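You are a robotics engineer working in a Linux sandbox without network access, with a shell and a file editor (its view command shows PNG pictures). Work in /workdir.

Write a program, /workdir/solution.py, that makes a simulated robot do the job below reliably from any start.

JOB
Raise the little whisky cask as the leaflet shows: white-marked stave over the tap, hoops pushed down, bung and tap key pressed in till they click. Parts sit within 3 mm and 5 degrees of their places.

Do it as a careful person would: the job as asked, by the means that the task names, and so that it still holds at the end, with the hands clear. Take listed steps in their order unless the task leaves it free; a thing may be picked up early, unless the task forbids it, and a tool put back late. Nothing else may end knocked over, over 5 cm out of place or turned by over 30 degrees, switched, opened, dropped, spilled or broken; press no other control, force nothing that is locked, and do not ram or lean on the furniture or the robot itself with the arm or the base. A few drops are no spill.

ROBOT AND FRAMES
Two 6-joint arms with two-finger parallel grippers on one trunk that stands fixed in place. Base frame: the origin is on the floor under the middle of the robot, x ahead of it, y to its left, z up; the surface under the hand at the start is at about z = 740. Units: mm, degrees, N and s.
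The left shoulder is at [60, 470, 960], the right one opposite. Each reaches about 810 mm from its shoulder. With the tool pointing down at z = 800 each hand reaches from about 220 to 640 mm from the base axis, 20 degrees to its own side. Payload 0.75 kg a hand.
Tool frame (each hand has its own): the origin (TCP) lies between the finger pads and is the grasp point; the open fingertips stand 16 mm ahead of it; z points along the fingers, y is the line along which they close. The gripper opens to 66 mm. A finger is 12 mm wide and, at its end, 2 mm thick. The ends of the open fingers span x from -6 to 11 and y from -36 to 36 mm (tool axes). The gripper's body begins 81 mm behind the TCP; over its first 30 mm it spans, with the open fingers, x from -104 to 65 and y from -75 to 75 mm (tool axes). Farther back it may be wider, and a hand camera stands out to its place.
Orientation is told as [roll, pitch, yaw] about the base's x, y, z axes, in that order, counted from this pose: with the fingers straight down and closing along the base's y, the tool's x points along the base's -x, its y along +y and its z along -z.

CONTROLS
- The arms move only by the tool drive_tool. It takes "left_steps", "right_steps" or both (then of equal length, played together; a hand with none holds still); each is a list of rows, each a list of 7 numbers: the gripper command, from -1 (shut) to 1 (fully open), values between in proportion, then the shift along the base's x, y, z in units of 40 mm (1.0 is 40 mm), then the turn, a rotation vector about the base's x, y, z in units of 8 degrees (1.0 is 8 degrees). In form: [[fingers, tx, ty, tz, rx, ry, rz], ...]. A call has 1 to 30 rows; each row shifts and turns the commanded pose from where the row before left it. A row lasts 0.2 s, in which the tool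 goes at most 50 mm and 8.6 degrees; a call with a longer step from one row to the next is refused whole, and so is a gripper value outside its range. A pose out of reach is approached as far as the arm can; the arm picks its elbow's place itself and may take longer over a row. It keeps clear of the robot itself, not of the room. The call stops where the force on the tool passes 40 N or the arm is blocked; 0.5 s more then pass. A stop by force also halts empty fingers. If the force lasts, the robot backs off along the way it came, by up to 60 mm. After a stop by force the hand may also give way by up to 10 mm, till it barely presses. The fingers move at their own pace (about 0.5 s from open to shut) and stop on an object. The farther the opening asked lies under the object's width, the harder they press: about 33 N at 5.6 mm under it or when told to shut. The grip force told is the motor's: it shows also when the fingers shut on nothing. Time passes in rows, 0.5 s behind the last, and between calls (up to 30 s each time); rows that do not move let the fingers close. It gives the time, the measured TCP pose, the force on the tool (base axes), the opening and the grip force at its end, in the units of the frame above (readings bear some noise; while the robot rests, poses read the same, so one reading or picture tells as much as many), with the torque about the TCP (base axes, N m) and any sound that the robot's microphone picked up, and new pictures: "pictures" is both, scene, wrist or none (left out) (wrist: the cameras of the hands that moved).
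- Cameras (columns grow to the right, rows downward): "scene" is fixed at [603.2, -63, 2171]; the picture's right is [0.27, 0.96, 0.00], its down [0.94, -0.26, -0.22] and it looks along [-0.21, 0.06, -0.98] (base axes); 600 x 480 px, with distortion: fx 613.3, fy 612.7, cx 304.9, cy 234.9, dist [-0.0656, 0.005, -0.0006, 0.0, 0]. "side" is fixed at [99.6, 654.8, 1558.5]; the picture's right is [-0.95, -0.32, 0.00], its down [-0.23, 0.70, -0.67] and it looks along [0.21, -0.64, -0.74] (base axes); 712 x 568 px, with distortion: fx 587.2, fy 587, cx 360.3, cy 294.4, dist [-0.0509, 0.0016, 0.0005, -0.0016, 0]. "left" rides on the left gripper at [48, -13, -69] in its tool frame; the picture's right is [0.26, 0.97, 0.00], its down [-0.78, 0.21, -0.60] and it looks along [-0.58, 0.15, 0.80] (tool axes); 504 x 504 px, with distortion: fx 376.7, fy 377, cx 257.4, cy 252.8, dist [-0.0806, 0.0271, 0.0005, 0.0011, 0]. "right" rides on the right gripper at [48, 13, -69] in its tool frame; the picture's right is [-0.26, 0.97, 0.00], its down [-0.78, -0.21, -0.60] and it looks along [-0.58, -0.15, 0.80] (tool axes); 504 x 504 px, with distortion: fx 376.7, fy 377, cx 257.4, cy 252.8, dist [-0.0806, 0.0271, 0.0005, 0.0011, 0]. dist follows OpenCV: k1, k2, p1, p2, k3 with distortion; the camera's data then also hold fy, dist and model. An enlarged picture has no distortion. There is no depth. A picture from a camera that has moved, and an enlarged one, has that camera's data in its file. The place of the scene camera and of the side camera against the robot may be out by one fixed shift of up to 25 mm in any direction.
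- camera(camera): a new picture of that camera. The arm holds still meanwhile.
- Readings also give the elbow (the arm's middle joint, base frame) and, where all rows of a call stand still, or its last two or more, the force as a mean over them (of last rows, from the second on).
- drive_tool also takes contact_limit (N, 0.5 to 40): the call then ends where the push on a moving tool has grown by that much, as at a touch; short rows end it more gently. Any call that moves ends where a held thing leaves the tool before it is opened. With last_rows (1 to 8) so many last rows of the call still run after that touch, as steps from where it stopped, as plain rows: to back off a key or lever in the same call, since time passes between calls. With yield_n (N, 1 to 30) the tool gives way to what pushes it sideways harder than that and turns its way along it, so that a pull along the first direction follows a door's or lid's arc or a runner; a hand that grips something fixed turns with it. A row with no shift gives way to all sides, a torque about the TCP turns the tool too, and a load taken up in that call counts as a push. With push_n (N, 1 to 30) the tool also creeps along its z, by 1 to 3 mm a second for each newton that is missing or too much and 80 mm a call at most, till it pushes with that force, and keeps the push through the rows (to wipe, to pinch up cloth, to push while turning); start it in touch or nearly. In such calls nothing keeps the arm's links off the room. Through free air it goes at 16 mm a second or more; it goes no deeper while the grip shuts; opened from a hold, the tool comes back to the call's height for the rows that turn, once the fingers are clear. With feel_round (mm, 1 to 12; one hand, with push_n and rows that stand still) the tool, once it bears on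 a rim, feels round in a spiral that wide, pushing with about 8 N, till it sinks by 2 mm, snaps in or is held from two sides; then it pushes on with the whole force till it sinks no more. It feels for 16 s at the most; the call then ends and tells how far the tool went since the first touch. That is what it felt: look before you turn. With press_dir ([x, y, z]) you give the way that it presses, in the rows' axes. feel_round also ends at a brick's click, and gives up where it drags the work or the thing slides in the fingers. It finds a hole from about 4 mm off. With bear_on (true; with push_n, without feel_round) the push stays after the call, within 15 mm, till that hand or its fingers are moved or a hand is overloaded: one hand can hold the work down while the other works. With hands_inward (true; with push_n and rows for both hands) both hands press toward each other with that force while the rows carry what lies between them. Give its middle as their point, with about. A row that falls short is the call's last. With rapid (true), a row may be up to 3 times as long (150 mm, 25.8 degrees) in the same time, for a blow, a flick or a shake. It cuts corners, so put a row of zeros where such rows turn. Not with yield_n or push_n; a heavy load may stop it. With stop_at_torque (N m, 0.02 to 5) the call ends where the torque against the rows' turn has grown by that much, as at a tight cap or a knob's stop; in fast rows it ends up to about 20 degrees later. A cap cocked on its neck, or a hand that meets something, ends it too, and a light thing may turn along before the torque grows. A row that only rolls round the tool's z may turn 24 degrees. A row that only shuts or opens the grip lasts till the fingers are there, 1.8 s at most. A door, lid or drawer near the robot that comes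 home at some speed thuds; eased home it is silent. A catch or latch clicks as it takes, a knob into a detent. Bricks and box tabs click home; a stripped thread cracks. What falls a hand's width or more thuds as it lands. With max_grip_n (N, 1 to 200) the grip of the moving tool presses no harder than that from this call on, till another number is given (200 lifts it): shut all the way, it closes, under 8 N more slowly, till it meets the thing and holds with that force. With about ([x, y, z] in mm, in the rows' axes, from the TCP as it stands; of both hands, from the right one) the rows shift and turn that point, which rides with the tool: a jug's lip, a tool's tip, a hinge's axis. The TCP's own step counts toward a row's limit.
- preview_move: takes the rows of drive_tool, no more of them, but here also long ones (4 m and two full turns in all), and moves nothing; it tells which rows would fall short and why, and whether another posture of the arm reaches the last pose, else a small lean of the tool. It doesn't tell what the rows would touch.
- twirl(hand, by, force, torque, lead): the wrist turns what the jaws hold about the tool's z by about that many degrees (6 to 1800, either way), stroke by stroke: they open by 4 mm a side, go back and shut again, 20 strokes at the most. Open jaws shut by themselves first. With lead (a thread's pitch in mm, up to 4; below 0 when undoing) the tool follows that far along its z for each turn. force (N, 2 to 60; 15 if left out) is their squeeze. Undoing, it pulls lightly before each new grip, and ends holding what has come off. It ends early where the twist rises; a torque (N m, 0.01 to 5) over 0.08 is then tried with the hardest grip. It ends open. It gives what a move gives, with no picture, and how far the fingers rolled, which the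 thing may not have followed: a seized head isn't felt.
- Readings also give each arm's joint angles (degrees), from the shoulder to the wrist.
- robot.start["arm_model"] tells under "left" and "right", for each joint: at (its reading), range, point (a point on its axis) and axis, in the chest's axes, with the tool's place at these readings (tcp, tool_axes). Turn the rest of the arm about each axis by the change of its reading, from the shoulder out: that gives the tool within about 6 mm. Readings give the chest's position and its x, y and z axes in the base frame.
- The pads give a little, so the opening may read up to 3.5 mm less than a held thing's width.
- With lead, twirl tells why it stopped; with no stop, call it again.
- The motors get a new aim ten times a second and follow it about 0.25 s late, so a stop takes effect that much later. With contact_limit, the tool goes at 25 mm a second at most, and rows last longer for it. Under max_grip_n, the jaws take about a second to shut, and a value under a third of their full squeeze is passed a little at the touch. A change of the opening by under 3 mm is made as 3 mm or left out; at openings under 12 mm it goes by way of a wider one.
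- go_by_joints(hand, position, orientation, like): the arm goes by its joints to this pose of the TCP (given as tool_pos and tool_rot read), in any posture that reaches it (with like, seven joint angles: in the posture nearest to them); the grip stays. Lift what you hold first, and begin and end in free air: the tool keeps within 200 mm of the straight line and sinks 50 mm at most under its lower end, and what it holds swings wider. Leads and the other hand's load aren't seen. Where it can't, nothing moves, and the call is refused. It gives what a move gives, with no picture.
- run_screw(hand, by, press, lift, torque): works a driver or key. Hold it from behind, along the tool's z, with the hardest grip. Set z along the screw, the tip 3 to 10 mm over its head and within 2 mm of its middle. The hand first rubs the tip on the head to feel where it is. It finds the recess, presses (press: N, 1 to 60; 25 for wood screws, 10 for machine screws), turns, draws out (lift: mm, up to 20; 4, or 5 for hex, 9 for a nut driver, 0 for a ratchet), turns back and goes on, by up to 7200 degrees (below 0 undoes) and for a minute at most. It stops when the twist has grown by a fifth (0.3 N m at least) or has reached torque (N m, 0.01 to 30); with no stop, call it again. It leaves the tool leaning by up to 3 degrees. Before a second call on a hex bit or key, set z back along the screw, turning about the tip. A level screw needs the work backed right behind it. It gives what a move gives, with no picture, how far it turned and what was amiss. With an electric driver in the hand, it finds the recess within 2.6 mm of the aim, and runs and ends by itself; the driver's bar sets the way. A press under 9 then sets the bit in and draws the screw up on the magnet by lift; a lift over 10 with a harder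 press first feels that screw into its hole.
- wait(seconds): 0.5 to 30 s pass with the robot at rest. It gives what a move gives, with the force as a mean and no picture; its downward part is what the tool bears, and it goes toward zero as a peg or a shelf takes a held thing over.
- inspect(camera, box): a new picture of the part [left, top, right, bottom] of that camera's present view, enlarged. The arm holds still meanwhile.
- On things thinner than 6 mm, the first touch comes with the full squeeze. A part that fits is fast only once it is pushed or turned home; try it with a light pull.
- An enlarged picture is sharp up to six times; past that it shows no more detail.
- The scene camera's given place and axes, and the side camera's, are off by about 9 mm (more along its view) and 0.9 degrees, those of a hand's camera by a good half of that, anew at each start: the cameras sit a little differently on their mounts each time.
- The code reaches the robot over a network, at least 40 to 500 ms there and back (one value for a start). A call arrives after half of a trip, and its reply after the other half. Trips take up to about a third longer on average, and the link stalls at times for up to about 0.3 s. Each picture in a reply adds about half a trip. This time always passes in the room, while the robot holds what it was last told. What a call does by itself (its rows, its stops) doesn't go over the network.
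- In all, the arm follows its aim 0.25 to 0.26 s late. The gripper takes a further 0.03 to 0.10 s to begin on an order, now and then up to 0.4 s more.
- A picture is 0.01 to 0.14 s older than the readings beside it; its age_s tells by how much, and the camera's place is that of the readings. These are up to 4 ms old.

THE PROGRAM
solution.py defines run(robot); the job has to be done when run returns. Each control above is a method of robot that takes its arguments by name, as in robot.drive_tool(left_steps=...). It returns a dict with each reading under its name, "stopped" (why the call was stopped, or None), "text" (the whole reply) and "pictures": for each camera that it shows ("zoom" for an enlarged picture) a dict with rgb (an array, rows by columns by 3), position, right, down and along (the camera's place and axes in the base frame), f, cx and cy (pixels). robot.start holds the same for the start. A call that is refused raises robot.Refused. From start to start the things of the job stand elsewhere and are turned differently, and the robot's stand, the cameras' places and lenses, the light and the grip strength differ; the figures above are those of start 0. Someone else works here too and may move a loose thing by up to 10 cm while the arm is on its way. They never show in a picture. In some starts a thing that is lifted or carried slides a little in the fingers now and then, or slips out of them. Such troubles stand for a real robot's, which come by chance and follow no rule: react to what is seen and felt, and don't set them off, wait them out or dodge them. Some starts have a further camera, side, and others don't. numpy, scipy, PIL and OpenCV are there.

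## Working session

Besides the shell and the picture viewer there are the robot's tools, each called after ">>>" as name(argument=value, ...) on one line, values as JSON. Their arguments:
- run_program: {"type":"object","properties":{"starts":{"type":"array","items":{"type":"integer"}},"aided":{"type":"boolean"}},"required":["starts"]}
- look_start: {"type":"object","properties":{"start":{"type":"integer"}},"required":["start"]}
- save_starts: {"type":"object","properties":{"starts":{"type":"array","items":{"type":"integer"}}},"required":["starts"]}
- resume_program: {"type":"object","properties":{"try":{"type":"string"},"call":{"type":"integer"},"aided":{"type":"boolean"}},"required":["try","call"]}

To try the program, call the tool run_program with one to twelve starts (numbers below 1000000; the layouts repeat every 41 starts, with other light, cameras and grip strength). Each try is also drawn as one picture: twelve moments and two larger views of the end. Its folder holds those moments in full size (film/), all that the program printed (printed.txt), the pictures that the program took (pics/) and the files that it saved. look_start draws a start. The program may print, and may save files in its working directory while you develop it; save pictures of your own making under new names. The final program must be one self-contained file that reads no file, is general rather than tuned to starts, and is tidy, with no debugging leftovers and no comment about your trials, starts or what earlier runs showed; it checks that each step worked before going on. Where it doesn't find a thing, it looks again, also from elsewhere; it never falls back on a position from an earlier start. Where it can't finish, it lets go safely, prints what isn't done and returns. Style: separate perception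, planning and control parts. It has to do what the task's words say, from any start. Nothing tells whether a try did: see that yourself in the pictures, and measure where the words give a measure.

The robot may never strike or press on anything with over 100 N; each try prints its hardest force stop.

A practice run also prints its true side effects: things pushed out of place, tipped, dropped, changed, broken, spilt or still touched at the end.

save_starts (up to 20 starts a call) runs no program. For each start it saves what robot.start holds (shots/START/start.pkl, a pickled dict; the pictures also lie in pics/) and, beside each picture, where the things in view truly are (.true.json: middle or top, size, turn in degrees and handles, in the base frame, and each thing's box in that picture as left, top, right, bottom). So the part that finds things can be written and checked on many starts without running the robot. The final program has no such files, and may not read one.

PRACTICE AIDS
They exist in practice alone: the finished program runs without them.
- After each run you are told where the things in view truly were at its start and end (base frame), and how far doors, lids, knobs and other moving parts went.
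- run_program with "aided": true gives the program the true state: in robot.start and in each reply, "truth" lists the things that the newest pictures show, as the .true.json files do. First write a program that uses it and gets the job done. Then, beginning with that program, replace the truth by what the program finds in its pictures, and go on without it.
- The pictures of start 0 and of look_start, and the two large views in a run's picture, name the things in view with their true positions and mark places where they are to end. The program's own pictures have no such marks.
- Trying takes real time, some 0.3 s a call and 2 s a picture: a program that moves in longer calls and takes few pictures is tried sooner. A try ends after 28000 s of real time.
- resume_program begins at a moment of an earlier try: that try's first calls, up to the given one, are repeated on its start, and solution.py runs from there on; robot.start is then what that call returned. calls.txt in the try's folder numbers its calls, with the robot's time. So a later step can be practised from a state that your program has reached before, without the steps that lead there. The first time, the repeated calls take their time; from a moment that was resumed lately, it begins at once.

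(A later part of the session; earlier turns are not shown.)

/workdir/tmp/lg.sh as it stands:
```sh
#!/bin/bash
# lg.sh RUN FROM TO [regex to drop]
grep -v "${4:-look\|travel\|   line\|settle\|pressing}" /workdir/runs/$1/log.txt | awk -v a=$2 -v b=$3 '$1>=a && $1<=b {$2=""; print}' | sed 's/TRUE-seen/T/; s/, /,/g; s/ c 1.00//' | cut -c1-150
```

```bash
cd /workdir; tmp/lg.sh 017_start32 0 200 | head -44;  grep look runs/017_start32/log.txt | awk '{printf "%s%s:%s/%s ", $1,substr($4,1,1), ($5=="True"?$7:"F"),$9}'
```

```text
20  LEAFLET [275.0,-80.0,0.0]
21  CHECKPOINT before finding the parts
21  SEARCH ['lid','large hoop','medium hoop','small hoop','bung','tap key']
25  FOUND bung [127.3,42.1,-0.1] yaw -0 tilt 0
35  FOUND medium hoop [166.8,-211.7,0.3] yaw 0 tilt 0 T [0.2,1.6,-0.3] tilt 0
35  FOUND tap key [62.2,-204.3,12.5] yaw -144 tilt 103
39  FOUND large hoop [-73.2,-211.9,0.4] yaw -0 tilt 0 T [0.2,0.8,-0.4] tilt 0
55  FOUND lid [-94.9,147.5,0.1] yaw 0 tilt 0 T [-0.1,0.4,-0.1] tilt 0
62  FOUND small hoop [-103.2,310.8,-0.0] yaw -0 tilt 0 T [0.2,0.1,0.0] tilt 0
63  CHECKPOINT before raising the staves
63  TAKE right stave0>0 grip 26 slant 0 [11.0,135.9,5.0] yaw 0 tilt 0
65  at_rest stave0>0 1 sup 0.71 n 52 [11.0,135.9,5.0] yaw -0 tilt 0 T [0.0,0.2,-0.0] tilt 0
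68  shut 7.6
74  in_fingers 2 sup 0.82 n 92 [0.3,-0.9,0.8,-0.3,0.0,-0.1] T [0.3,0.3,-1.3] tilt 3
80  lowered True [0.0,1.5,0.7,0.3,-0.1,0.1]
84  at_rest stave0>0 1 sup 0.68 n 37 home[-0.6,-0.1,0.0,0.0,-0.0,-0.4] T [0.5,1.3,-0.3] tilt 5
84  TAKE left stave8>4 grip 43 slant 40 [11.0,283.9,5.0] yaw 0 tilt 0
88  at_rest stave8>4 1 sup 0.84 n 32 [11.0,283.9,5.0] yaw -0 tilt 0 T [-0.1,0.0,-0.0] tilt 0
94  shut 7.6
100  in_fingers 2 sup 0.89 n 65 [1.3,1.2,0.0,0.6,-0.7,0.6] T [-0.4,0.1,-0.3] tilt 2
110  lowered True [0.7,-0.7,0.0,-0.2,0.1,-0.2]
114  at_rest stave8>4 1 sup 0.69 n 29 home[61.5,60.4,5.3,0.0,-7.9,89.5] T [-0.4,0.9,-0.3] tilt 5
114  TAKE right stave8>4 grip 26 slant 5 home[61.5,60.4,5.3,0.0,-7.9,89.5]
117  at_rest stave8>4 1 sup 0.95 n 37 home[61.5,60.5,5.3,0.0,-7.8,89.9] T [-0.4,0.9,-0.3] tilt 5
123  shut 7.6
130  in_fingers 2 sup 0.82 n 91 [-0.2,0.1,0.1,0.1,-0.0,0.4] T [-0.2,0.7,-0.9] tilt 3
135  lowered True [1.2,1.2,0.3,0.3,-0.2,-0.0]
139  at_rest stave8>4 1 sup 0.92 n 37 home[1.0,0.1,-0.0,0.1,-0.0,-0.3] T [-0.5,1.4,-0.3] tilt 5
139  TAKE left stave10>3 grip 42 slant 40 [11.0,320.9,5.0] yaw 0 tilt 0
141  at_rest stave10>3 1 sup 0.80 n 35 [11.0,320.9,5.0] yaw -0 tilt 0 T [0.0,-0.0,0.0] tilt 0
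144  shut 7.6
151  in_fingers 2 sup 0.91 n 55 [0.4,-0.5,0.0,-0.3,-0.2,0.5] T [-0.7,1.2,-0.7] tilt 3
158  lowered True [1.4,-0.7,0.3,-0.2,-0.1,0.4]
162  at_rest stave10>3 1 sup 0.73 n 33 home[32.0,113.7,9.9,-0.0,-12.9,150.1] T [0.0,1.4,-0.3] tilt 5
162  TAKE right stave10>3 grip 26 slant 5 home[32.0,113.7,9.9,-0.0,-12.9,150.1]
166  at_rest stave10>3 1 sup 0.87 n 45 home[32.1,113.9,10.0,-0.2,-13.0,151.4] T [-0.1,1.2,-0.4] tilt 5
169  shut 7.6
177  in_fingers 2 sup 0.87 n 90 [-0.2,-0.1,0.2,0.1,-0.1,-0.5] T [0.5,1.0,-0.6] tilt 3
182  lowered True [1.0,0.5,0.4,0.3,-0.1,-0.4]
186  at_rest stave8>4 1 sup 0.90 n 20 home[1.0,-0.0,-0.0,0.1,0.0,0.1] T [0.4,1.5,-0.3] tilt 5
186  at_rest stave10>3 1 sup 0.84 n 32 home[1.5,-0.1,0.0,0.0,0.0,0.3] T [0.5,1.4,-0.3] tilt 5
186  TAKE left stave11>2 grip 90 slant 45 [75.0,320.9,5.0] yaw 0 tilt 0
189  at_rest stave11>2 1 sup 1.00 n 25 [75.0,320.9,5.0] yaw 0 tilt 0 T [0.0,0.0,-0.0] tilt 0
192  shut 7.6
3l:153.7/1.9 6r:18.5/1.6 8r:5.6/1.1 10r:2.3/1.1 12r:0.5/0.9 14r:0.5/0.8 16l:2.8/1.5 18l:1.7/1.3 20l:0.4/1.0 23l:1.0/0.8 25r:0.8/0.6 27l:0.5/0.8 29r:0.7/0.7 31r:0.4/0.6 33r:F/0.7 35r:1.4/0.6 37r:0.3/0.6 39r:0.4/0.6 41r:0.5/0.7 43r:0.2/0.7 45r:0.5/0.6 47r:0.4/0.6 49r:0.2/0.6 51r:0.5/0.5 53r:0.3/0.5 55l:0.4/0.7 57r:0.2/0.5 60r:0.2/0.5 62r:0.2/0.5 65r:0.5/0.4 71r:0.5/0.5 74l:0.7/0.9 84r:0.3/0.4 88l:1.4/0.7 98l:0.8/0.6 100r:0.2/0.5 114l:0.1/0.5 117r:0.1/0.4 127r:0.4/0.3 130l:0.8/0.5 139r:0.4/0.3 141l:0.5/0.5 149l:0.3/0.5 151r:0.5/0.4 162l:0.3/0.5 166r:0.3/0.4 174r:0.5/0.3 177l:0.2/0.5 186r:0.3/0.3 189l:0.5/0.5 196l:0.6/0.4 198r:0.7/0.5 208l:0.6/0.4 210r:0.6/0.5 221l:0.2/0.4 225r:0.5/0.5 232r:0.3/0.3 234r:F/0.4 236r:0.2/0.4 238r:F/0.3 240r:F/0.3 242r:F/0.3 
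```

```bash
cd /workdir; ls; wc -l src/*; ls tries 2>/dev/null | tail -20
```

```text
__pycache__
build.sh
old
pics
runs
shots
solution.py
src
start0
tmp
   209 src/10_geometry.py
   289 src/20_shapes.py
   168 src/25_world.py
   298 src/30_pictures.py
   109 src/35_calibration.py
   187 src/40_things.py
    96 src/50_paths.py
   228 src/55_routes.py
    87 src/57_views.py
   149 src/60_servo.py
   225 src/65_hands.py
   122 src/67_lookout.py
   175 src/70_job.py
   123 src/dev_trace.py
  2465 total
```

```bash
cd /workdir; cat src/70_job.py src/67_lookout.py
```

```text
# ======================================================================================
# The job
# ======================================================================================

class Cooper:
    def __init__(self, robot):
        self.world = World(robot.start)
        self.hands = {arm: Hand(robot, self.world, arm) for arm in self.world.arms}
        for arm, hand in self.hands.items():
            hand.partner = self.hands[self.world.other(arm)]
        self.lookout = Lookout(self.world, list(self.hands.values()))
        self.marked, self.order = None, []
        world = self.world
        self.to_do = [("finding the cask's stand", self.get_bearings), ("finding the parts", self.find_parts),
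                      ("raising the staves", self.raise_staves), ("closing the ring", self.close_ring)]
        self.to_do += [("fitting the " + hoop.name, functools.partial(self.fit_hoop, hoop)) for hoop in world.hoops]
        self.to_do += [("pressing in the " + thing.name, functools.partial(self.press_in, thing))
                       for thing in (world.lid, world.bung, world.key)]

    def get_bearings(self):
        for hand in self.hands.values():
            hand.find_the_bench()
        shots = [shot for hand in reversed(self.hands.values()) for shot in hand.calibrate()]
        self.marked = max(self.world.staves, key=lambda stave: whiteness(shots, stave))
        foot = find_leaflet(shots)
        if foot is not None:
            self.world.leaflet = leaflet_solid(LEAFLET_WIDTH + 30).placed(foot)

    def find_parts(self):
        world = self.world
        self.lookout.search_table([world.lid, *world.hoops, world.bung, world.key], world.arms[0].tool.t)
        self.order = stave_order(world, self.marked)

    def set_down(self, hand, station):
        """Bring the held thing to a station, with a look at the grip before each try."""
        thing = hand.arm.held
        hand.reach(station.above[0] @ hand.arm.grip)
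        for nudge in ((0, 0, 0), (0, 0, 0), (0, 2, 0), (2, 0, 0), (-2, 0, 0), (0, -2, 0)):
            hand.feel()
            if not self.lookout.check_grip(hand) and thing.shape in HOOPS:
                raise Mishap(f"the {thing.name} does not show in the fingers")
            if hand.lower(station, station.pose.R @ nudge):
                return
            hand.lift(station)
        raise Mishap(f"the {thing.name} does not go down")

    def transfer(self, thing, move):
        """Take a thing and put it at the move's end; if that fails, put it back."""
        hand, thing.pose = self.hands[move.arm], move.start.pose
        try:
            hand.take(thing, move.grip)
            hand.lift(move.start)
            self.set_down(hand, move.end)
        except Mishap:
            with contextlib.suppress(Mishap):
                if move.arm.held:
                    hand.feel()
                    hand.reach(move.start.above[0] @ move.arm.grip)
                    hand.lower(move.start)
            raise
        finally:
            hand.let_go(move.grip.opening)

    def bring(self, thing):
        """Carry a thing to its home, move by move, and see where it is after each."""
        if thing.pose is None:
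            self.lookout.search_table([thing], np.zeros(3))
        for _ in range(9):
            if thing.pose and thing.has_arrived():
                return
            moves = route_home(self.world, thing, self.world.arms) if thing.pose else None
            if not moves:
                raise Mishap(f"the {thing.name} is out of sight or out of reach")
            move = moves[0]
            try:
                self.transfer(thing, move)
            except Mishap as mishap:
                print("Trying again:", mishap)
                self.lookout.find(thing, move.start.pose, move.end.pose)
            else:
                if thing.shape is not STAVE or not self.look_after_stave(self.hands[move.arm], thing):
                    self.lookout.find(thing, move.end.pose, move.start.pose)
        raise Mishap(f"the {thing.name} did not get to its place")

    def look_after_stave(self, hand, stave):
        """See how a stave and its neighbours stand once it is let go; False if it does not show."""
        shots = [hand.look()]
        for other in self.world.staves:
            if other is not stave and other.pose and length(other.pose.t - stave.pose.t) < 45:
                self.lookout.update(shots, other)
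        return self.lookout.update(shots, stave)

    def lean_in(self, staves):
        """Push those of the staves onto the liner that stand off it; whether there were any."""
        loose = [stave for stave in staves if stave.stands_off() > 2.5]
        for stave in loose:
            push = leaning_push(self.world, stave)
            if push is None:
                raise Mishap("no hand gets to a stave that stands off")
            self.hands[push.arm].push_in(push)
            stave.pose = stave.home
        return bool(loose)

    def raise_staves(self):
        raised = []
        for stave, place in self.order:
            stave.home = stave_seat(place)
            self.bring(stave)
            raised.append(stave)
            with contextlib.suppress(Mishap):
                self.lean_in(raised)

    def close_ring(self):
        staves = self.world.staves
        for _ in range(4):
            self.lookout.measure_ring(staves)
            astray = [stave for stave in staves if not stave.has_arrived()]
            for stave in astray:
                self.bring(stave)
            if not self.lean_in(staves) and not astray:
                return
        raise Mishap("not all staves lean on the liner")

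    def fit_hoop(self, hoop):
        """Drop the hoop over the staves, then drive it down from its highest side, again and again."""
        futile = []
        for _ in range(14):
            self.bring(hoop)
            push = None if hoop.is_home() else driving_push(self.world, hoop, futile)
            if push is None:
                break
            before = hoop.pose
            self.hands[push.arm].push_down(push)
            self.lookout.find(hoop, before)
            futile = futile + [push] if length(before.step_to(hoop.pose)[2:5]) < 1 else []
        if not hoop.is_home(2.6, 4.6):
            raise Mishap(f"the {hoop.name} does not go down to its place")

    def press_in(self, thing):
        """Set a thing in its hole, then take it anew from above and press it home."""
        for force in (30, 34, 36, 36, 36):
            self.bring(thing)
            if thing.is_home() and (thing.clicked or thing.shape is LID):
                return
            move = pressing_move(self.world, thing)
            if move is None:
                raise Mishap(f"no hand gets to the {thing.name}")
            hand, thing.pose = self.hands[move.arm], move.start.pose
            try:
                hand.take(thing, move.grip)
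                hand.press_home(move.end.pose, force)
            finally:
                hand.let_go(move.grip.opening)
            self.lookout.find(thing, thing.pose)
        raise Mishap(f"the {thing.name} does not go home")

    def work(self):
        setbacks = 0
        while self.to_do:
            try:
                self.to_do[0][1]()
                del self.to_do[0]
                setbacks = 0
            except Mishap as mishap:
                setbacks += 1
                if setbacks == 3:
                    print(f"Stopped, as {mishap}. Not done: {', '.join(name for name, _ in self.to_do)}.")
                    break
        for hand in self.hands.values():
            with contextlib.suppress(Mishap):
                hand.move(PARKED)


def run(robot):
    Cooper(robot).work()
# ======================================================================================
# Control: taking the cameras to where they see things
# ======================================================================================

class Lookout:
    def __init__(self, world, hands):
        self.world, self.hands = world, hands

    def view(self, points, distances, elevations, without=(), dislike=lambda eyes: 0):
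        """A shot of these points by the empty hand that has the better view."""
        options = []
        for hand in self.hands:
            if not hand.arm.held:
                busy = hand.partner.arm.held is not None
                solids = self.world.solids(without) + (hand.partner.arm.solids() if busy else [])
                options.append((*best_view(hand.room(shy=busy), points, solids, distances, elevations, dislike), hand))
        _, q, hand = min(options, key=lambda option: option[0])
        if q is None:
            raise Mishap("no camera gets a view")
        hand.move(q)
        hand.servo.open_to(66)
        return hand.look()

    def views_round(self, points, count, distances, elevations, without=()):
        """Shots of these points from sides that lie well apart."""
        shots, centre = [], points.mean(0)

        def dislike(eyes):
            return sum(900 * unit(eyes[:, :2] - centre[:2]) @ unit(shot.pose.t[:2] - centre[:2])
                       + 12 * np.maximum(150 - np.linalg.norm(eyes - shot.pose.t, axis=1), 0) for shot in shots)

        for _ in range(count):
            shots.append(self.view(points, distances, elevations, without, dislike))
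        return shots

    def check_grip(self, hand):
        """See with both cameras how the held thing sits in the fingers; False if it does not show there."""
        arm, thing = hand.arm, hand.arm.held
        shots = [hand.look()]

        def dislike(eyes):
            return (1200 * (1 - np.abs(unit(eyes - thing.centre) @ arm.tool.R[:, 0 if thing.shape in HOOPS else 1]))
                    + 12 * np.maximum(150 - np.linalg.norm(eyes - shots[-1].pose.t, axis=1), 0))

        for _ in range(2):
            with contextlib.suppress(Mishap):
                shots.append(self.view(thing.pose(thing.shape.skin[::3]), view_distances(thing.shape), (10, 25, 40, 55), [thing], dislike))
            sighting = in_the_fingers(shots, arm, self.world.solids([thing]))
            if sighting.good:
                thing.pose, arm.grip = sighting.pose, sighting.pose.inverse() @ arm.tool
                return True
        return False

    def measure(self, thing):
        """Look from two sides where a thing is believed to rest; False if it is not there."""
        elevations = (55, 70, 85) if thing.on_table else (20, 30, 45)
        shots = self.views_round(thing.pose(thing.shape.skin[::3]), 2, view_distances(thing.shape), elevations, [thing])
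        sighting = at_rest(shots, thing, self.world.solids([thing]))
        if sighting.good:
            thing.pose = sighting.pose
        return sighting.good

    def measure_ring(self, staves):
        """Look down on the staves in the groove; the ones that could be made out."""
        shots = self.views_round(circle(50, CASK_TOP + 1, 12)[:, :3], 2, (210, 250, 300), (50, 62))
        return [stave for stave in staves if self.update(shots, stave)]

    def update(self, shots, thing):
        sighting = at_rest(shots, thing, self.world.solids([thing]))
        if sighting.good:
            thing.pose = sighting.pose
        return sighting.good

    def search_table(self, things, near):
        """Look over the table, beginning near a point, till these things are found."""
        for thing in things:
            thing.pose = None
        for elevations in ((70, 85), (50, 60)):
            unseen = table_grid(20).astype(float) + 8 * EZ
            unseen = unseen[np.min([solid.gap(unseen) for solid in FIXTURE_SOLIDS], axis=0) > 10]
            for _ in range(22):
                missing = [thing for thing in things if thing.pose is None]
                if not missing or not len(unseen):
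                    break
                first = unseen[np.linalg.norm(unseen - near, axis=1).argmin()]
                patch = np.linalg.norm(unseen - first, axis=1) < 130
                near, seen = unseen[patch].mean(0), np.linalg.norm(unseen - first, axis=1) < 30
                with contextlib.suppress(Mishap):
                    shot = self.view(unseen[patch][::3], (300, 350, 400, 450), elevations)
                    self.pick_out(shot, missing)
                    seen |= (shot.shows(unseen[:, None] + circle(18, 0, 4)[:, :3]).all(1) & (cdist(unseen, [shot.pose.t])[:, 0] < 480)
                             & unhidden(unseen, shot.pose.t, self.world.solids(self.world.loose) + shot.blockers, 6))
                unseen = unseen[~seen]

    def pick_out(self, shot, things):
        """Whatever in this shot looks like one of the things gets a closer look."""
        for thing in things:
            others = self.world.solids()
            guesses = scan_table(shot, thing.shape, others) if thing.pose is None else []
            likely = best_of(on_the_table([shot], thing.shape, guess, others, 3) for guess in guesses)
            if likely.quality > 0.42 and likely.contrast > 0.65:
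                points = likely.pose(thing.shape.skin[::3])
                closer = self.view(points, view_distances(thing.shape), (55, 70, 85))
                rivals = [rival for rival in things if rival.pose is None and (rival is thing or {rival.shape, thing.shape} <= {*HOOPS})]
                found = {rival: best_of(on_the_table([closer], rival.shape, guess, others, 4)
                                        for guess in [likely.pose] + scan_table(closer, rival.shape, others)
                                        if length(guess.t - likely.pose.t) < 60) for rival in rivals}
                best = max(found, key=lambda rival: found[rival].quality)
                if found[best].good:
                    best.pose = found[best].pose

    def find(self, thing, *poses):
        """Find a resting thing: in one of the poses in which it may be, or else somewhere on the table."""
        for pose in poses:
            thing.pose = pose
            if self.measure(thing):
                return
        self.search_table([thing], poses[0].t)
        if thing.pose is None:
            raise Mishap(f"the {thing.name} was not found")
```

```bash
cd /workdir; cat src/65_hands.py src/57_views.py
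```

```text
# ======================================================================================
# Control: what one hand can do
# ======================================================================================

PARKED = np.array([0, -40, 110, 0, 85, 0.0])


class Hand:
    """An arm with its servo and its camera.  Every look at the bench also refines its calibration."""

    def __init__(self, robot, world, arm):
        self.world, self.arm, self.partner, self.width_held = world, arm, None, 0.0
        self.servo, self.calibration = Servo(robot, world, arm), Calibration(arm)
        self.calibration.see_fingers(Shot(robot.start["pictures"][arm.hand]))

    def shoot(self):
        arm = self.arm
        self.servo.call("camera", camera=arm.hand)
        shot = Shot(self.servo.reply["pictures"][arm.hand])
        shot.pose, shot.blockers = arm.tool @ arm.mount, self.partner.arm.solids()
        cover_fingers(shot, arm.tool, arm.width)
        return shot

    def sight(self, shot):
        """Tie a shot to the bench by the things whose places are sure; False if too little shows."""
        sure = [(thing.shape, thing.pose) for thing in self.world.things if thing.sure]
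        others = [solid for thing in self.world.things if not thing.sure for solid in thing.solids()]
        doubt = float(np.clip(self.calibration.doubt(self.arm.q)[0], 1.0, 12))
        told = shot.pose
        fit = locate_camera(shot, FIXTURES + sure, others, [doubt] * 3 + [doubt / 3] * 3, 50 if doubt > 2.5 else 8)
        if fit.support < 0.5 or (fit.support - 0.25) * np.sqrt(fit.count) < 3:
            shot.pose = told
            return False
        self.calibration.see_bench(shot.pose, fit.information)
        return True

    def look(self):
        shot = self.shoot()
        self.sight(shot)
        return shot

    def room(self, shy=True):
        arm = self.arm
        load = arm.grip.local(arm.held.shape.skin) if arm.held else ()
        solids = self.world.solids([arm.held]) + [LOOSE_LAYER]
        return Room(arm, solids, arm.width, load, self.partner.arm if shy else None)

    def move(self, q, speed=170):
        """To a posture through free air; the other hand makes way if it has to."""
        if not np.isfinite(q).all():
            raise Mishap("a pose is out of reach")
        path = find_path(self.room(shy=False), self.arm.q, q)
        if path is None:
            raise Mishap("there is no free way")
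        corners = [self.arm.q] + path
        passed = np.vstack([between(a, b, 25) for a, b in zip(corners, path)])
        if (self.room().at(passed, 25) < self.room(shy=False).at(passed, 25)).any():
            if not self.partner.arm.held and min(travel(self.partner.arm.q, PARKED), travel(q, PARKED)) > 60:
                self.partner.move(PARKED)
            path = find_path(self.room(), self.arm.q, q)
            if path is None:
                raise Mishap("the other arm is in the way")
        self.servo.go(path, speed)

    def reach(self, tool):
        self.move(self.arm.joints_for(tool))

    def find_the_bench(self):
        """Look about from high over the table's near edge till the cask's stand shows."""
        arm = self.arm
        arm.stand = self.partner.arm.stand
        for x, y in ((0, 0), (-20, -130), (0, 140), (120, 40), (-70, 30), (80, -220), (60, 250), (0, -60), (0, 70)):
            postures = view_postures(arm, (x, y, 130), (350, 390, 430), (45, 55, 65, 75))
            tools = arm.chain.tool(postures)
            faults = np.maximum(TABLE + 380 - tools.t[:, 2], 0) + np.maximum(tools.t[:, 0] - 340, 0)
            costs = travel(postures, arm.q) + 50 * faults + 2000 * tools.R[:, 2, 2] + 3 * np.linalg.norm(arm.stand(tools.t) - (x, y, 130), axis=1)
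            self.move(postures[costs.argmin()])
            shot = self.shoot()
            if len(self.calibration.mounts) < 3:
                self.calibration.see_fingers(Shot(self.servo.reply["pictures"][arm.hand]))
            shot.pose, shot.blockers = arm.tool @ arm.mount, []
            bench = find_bench(shot, self.world.staves)
            if bench is not None:
                arm.stand, shot.pose = bench.inverse() @ arm.stand, bench.inverse() @ shot.pose
                if self.sight(shot):
                    return
        raise Mishap("the cask's stand was not found")

    def calibrate(self):
        """Look at the bench from the postures that the calibration knows least about; the shots taken."""
        arm, dice, shots = self.arm, np.random.default_rng(1), []
        for _ in range(14):
            postures = view_postures(arm, (10, 40, 120), (270, 340), (45, 60, 75))
            postures = postures[(arm.tool_at(postures).R[:, 2, 2] < -0.6) & (np.abs(postures[:, 3]) < 70)]
            postures = dice.permutation(postures)[:500]
            postures = postures[self.room(shy=False).at(postures) > 30]
            doubts = self.calibration.doubt(postures)
            if doubts.max() < 1.3:
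                break
            ways = travel(postures, arm.q)
            self.move(postures[np.argmax(np.minimum(doubts, 6) * (ways > 200) / (1200 + ways))])
            shots.append(self.look())
        return shots

    def take(self, thing, grip):
        """Grip a thing where it rests, after a last look at it."""
        arm, servo = self.arm, self.servo
        servo.open_to(66)
        self.reach(standoff(thing.pose @ grip.pose))
        sighting = at_rest([self.look()], thing, self.world.solids([thing]))
        if Sighting(sighting.pose, sighting.support, sighting.count).good:
            thing.pose = sighting.pose
        elif thing.on_table and sighting.count > 12 and sighting.support < 0.5:
            raise Mishap(f"the {thing.name} is no longer where it was")
        tool = thing.pose @ grip.pose
        servo.open_to(grip.opening)
        if thing.on_table:
            servo.line(tool.shifted(18 * EZ), 60)
            servo.settle(tool.shifted(18 * EZ), 1.2, [PAD], (1, 1, 0.2))
        servo.line(tool, 40)
        if length(arm.tool(PAD) - tool(PAD)) > 7:
            raise Mishap(f"the fingers do not get round the {thing.name}")
        servo.settle(tool, 1.0, [PAD, *grip.pose.local(thing.shape.marks[:1])], (1, 1, 0.9))
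        servo.shut()
        thing.sure, self.width_held = False, grip.width
        arm.held, arm.grip = thing, seated(thing.pose.inverse() @ arm.tool, grip.pose)
        self.feel()

    def feel(self):
        """Make sure by the opening that the thing is between the fingers."""
        arm = self.arm
        if abs(arm.width - self.width_held + 1.5) > 3.5:
            name, arm.held = arm.held.name, None
            raise Mishap(f"the {name} is not in the fingers")

    def carry(self, pose, speed):
        self.servo.line(pose @ self.arm.grip, speed)
        self.feel()

    def lift(self, station):
        for pose in station.above[::-1]:
            self.carry(pose, 50)

    def lower(self, station, nudge=(0, 0, 0)):
        """Bring the held thing down a station's way; False if something holds it up."""
        arm, thing = self.arm, self.arm.held
        marks = arm.grip.local(thing.shape.marks)
        for pose in station.above:
            self.carry(pose.shifted(nudge), 30)
            self.servo.settle(pose.shifted(nudge) @ arm.grip, 0.9 if pose is station.above[-1] else 2, marks, (1, 1, 0.4))
        for pose in station.down:
            self.carry(pose.shifted(nudge - 1.2 * EZ), 30)
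            if thing.pose.t[2] - pose.t[2] > 1.5:
                self.carry(pose.shifted(nudge - 2 * EZ), 30)
            if thing.pose.t[2] - pose.t[2] > 3.5:
                return False
        return True

    def press_home(self, home, force):
        """Turn the held thing the right way round in its hole and press it down."""
        thing = self.arm.held
        upright = Pose(home.R, (*home.t[:2], thing.pose.t[2]))
        if thing.shape is KEY and angle_between(home.R[:, 0], thing.pose.R[:, 0]) > 1.5:
            self.carry(upright, 20)
        self.servo.press(-force * EZ, PAD, upright.t[2] - home.t[2] + 5)
        thing.clicked |= self.servo.clicked

    def let_go(self, opening):
        arm, servo = self.arm, self.servo
        arm.held = None
        servo.open_to(max(opening, arm.width))
        self.back_off(standoff(arm.tool))
        servo.open_to(66)

    def back_off(self, tool):
        """In a straight line to this pose, or as near to it as the arm gets."""
        arm, servo = self.arm, self.servo
        if np.isfinite(arm.joints_for(tool)).all():
            servo.line(tool, 60)
        else:
            servo.go([arm.q + servo.toward(tool)], 60)

    @contextlib.contextmanager
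    def beside_the_cask(self, push):
        """Bring the shut fingers near the pose of a push, and away again afterwards."""
        waiting = push.tool.shifted(22 * push.outward + 12 * EZ)
        self.servo.shut()
        self.reach(waiting)
        try:
            yield
        finally:
            self.back_off(waiting)

    def push_in(self, push):
        with self.beside_the_cask(push):
            for way in (5, -push.depth):
                self.servo.line(push.tool.shifted(way * push.outward), 25)

    def push_down(self, push):
        """Press on a hoop's edge.  Staves that stand over it guide the fingertip; else it has to miss their tops."""
        servo, tip = self.servo, push.tool.local(push.point)

        def press(inward):
            servo.press(-26 * EZ - inward * push.outward, tip, self.arm.tool(tip)[2] - push.point[2] + push.depth)

        with self.beside_the_cask(push):
            if push.point[2] < GUIDED_BELOW:
                servo.line(push.tool.shifted(4 * EZ + 3 * push.outward), 30)
                servo.settle(push.tool.shifted(4 * EZ + 3 * push.outward), 1.0, [tip], (0.3, 0.3, 1))
                servo.line(push.tool.shifted(3.5 * EZ - 2.5 * push.outward), 25)
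                return press(7)
            above = push.tool.shifted(2 * EZ)
            for _ in range(4):
                servo.line(above, 30)
                servo.settle(above, 0.6, [tip], (1, 1, 0.4), tries=7)
                landing = (self.arm.tool(tip) - push.point) @ push.outward
                press(0)
                stop = self.arm.tool(tip)
                if abs(stop[2] - CASK_TOP) > 1.8:
                    break
                out = max(landing, (stop - push.point) @ push.outward) + 1.0
                above = push.tool.shifted(out * push.outward + (stop[2] - push.point[2] + 3) * EZ)

# ======================================================================================
# Planning: views, and pushes with the fingertips
# ======================================================================================

AIM_RAY = unit([0, -0.25, 1])


def view_postures(arm, centre, distances, elevations):
    """Postures in which the hand's camera looks at a point through the gap of the open fingers."""
    distance, elevation, azimuth, roll = grid(distances, elevations, np.arange(0, 360, 20), np.arange(0, 360, 30)).T
    R = about_z(azimuth) @ about_y(-90 - elevation) @ about_z(roll)
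    cameras = Pose(R @ axes_from(AIM_RAY, EY).T, centre - R[..., 2] * distance[:, None])
    q = arm.joints_for(cameras @ arm.mount.inverse(), 8)
    return q[np.isfinite(q[:, 0])]


def view_distances(shape):
    return np.ptp(shape.skin, axis=0).max() * 0.7 + np.array([130, 180, 250, 330])


def best_view(room, points, solids, distances, elevations, dislike):
    """(cost, posture) for a near view of these points with few of them hidden; dislike rates the camera's places."""
    arm, centre = room.arm, points.mean(0)
    postures = view_postures(arm, centre, distances, elevations)
    if not len(postures):
        return np.inf, None
    eyes = (arm.tool_at(postures) @ arm.mount).t
    costs = 0.5 * travel(postures, arm.q) + 4 * np.linalg.norm(eyes - centre, axis=1) + dislike(eyes)
    costs += 200 * strain(postures) + 8 * np.maximum(np.abs(postures[:, 3]) - 70, 0)
    order = np.argsort(costs)[:700]
    order = order[room.at(postures[order]) > 25]
    order = order[np.sort(np.unique(np.round(eyes[order]), axis=0, return_index=True)[1])][:50]
    totals = [costs[k] + 2500 * (1 - unhidden(points, eyes[k], solids).mean()) for k in order]
    return (min(totals), postures[order[np.argmin(totals)]]) if totals else (np.inf, None)


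Push = collections.namedtuple("Push", "cost point outward depth arm tool", defaults=(None, None))
GUIDED_BELOW = CASK_TOP - 6


def pushing_pose(arm, point, outward, solids):
    """(cost, tool) for the shut fingers to touch a point of the cask's side with their very tip, as steeply as can be."""
    swivel, tilt, roll = grid(span(75, 15), np.arange(15, 71, 5), np.arange(0, 360, 15)).T
    R = about_z(azimuth_of(outward) + swivel) @ about_y(tilt) @ about_z(roll) @ FINGERS_DOWN
    corners = box_corners(-1.7, 8, -2, 2, 16.4) @ R.swapaxes(-1, -2)
    proud = corners @ outward - (corners @ outward).min(1, keepdims=True)
    weights = np.exp(-proud)[..., None]
    tools = Pose(R, point - (corners * weights).sum(1) / weights.sum(1))
    postures = arm.joints_for(Pose.stack([tools.shifted(out * outward + up * EZ) for out, up in ((4, 4), (22, 12), (-3, -12))]), 5)
    costs = np.nan_to_num((tilt / 30) ** 2 + 0.3 * np.sort(proud)[:, 1] + strain(postures).max(0), nan=np.inf)
    order = np.argsort(costs)[:np.isfinite(costs).sum()]
    room = Room(arm, solids, 0)
    for some in np.array_split(order, len(order) // 100 + 1) if len(order) else ():
        free = some[(room.at(postures[0, some], 8) > 3) & (room.at(postures[1, some], 20) > 12)]
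        if len(free):
            return costs[free[0]], tools[free[0]]
    return np.inf, None


def handiest_push(world, pushes, without):
    """One of the pushes, with the arm and the tool's pose for it; None if none is within reach."""
    solids, options = world.solids(without) + [LOOSE_LAYER], []
    for push, arm in itertools.product(pushes, world.arms):
        cost, tool = pushing_pose(arm, push.point, push.outward, solids)
        if tool is not None:
            options.append(push._replace(cost=push.cost + cost, arm=arm, tool=tool))
    return min(options, key=lambda push: push.cost, default=None)


def leaning_push(world, stave):
    """The push that lays a stave onto the liner."""
    point, outward = stave.pose(STAVE.CHEST), -stave.home.R[:, 1]
    return handiest_push(world, [Push(0, point, outward, stave.stands_off() + 4)], [])


def driving_push(world, hoop, futile):
    """The next push on a hoop's edge.  The hoop rocks: its middle sinks by a good third of the push's depth."""
    above, pushes = hoop.pose.t[2] - hoop.home.t[2], []
    for outward in map(heading, range(0, 360, 30)):
        across = unit(outward @ hoop.pose.R * (1, 1, 0)) * (hoop.shape.top_radius - 0.8)
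        point, rise = hoop.pose(across + hoop.shape.HEIGHT * EZ), hoop.pose.R[2] @ across
        if point[2] < GUIDED_BELOW:
            point = cask_radius(point[2]) * outward + point[2] * EZ
        cost = -0.8 * rise + sum(3 * max(outward @ push.outward, 0) ** 4 for push in futile)
        pushes.append(Push(cost, point, outward, min(1.3 * above + 0.75 * rise, 1.6 * (rise + 9))))
    return handiest_push(world, [push for push in pushes if push.depth > 1.5], [hoop])
```

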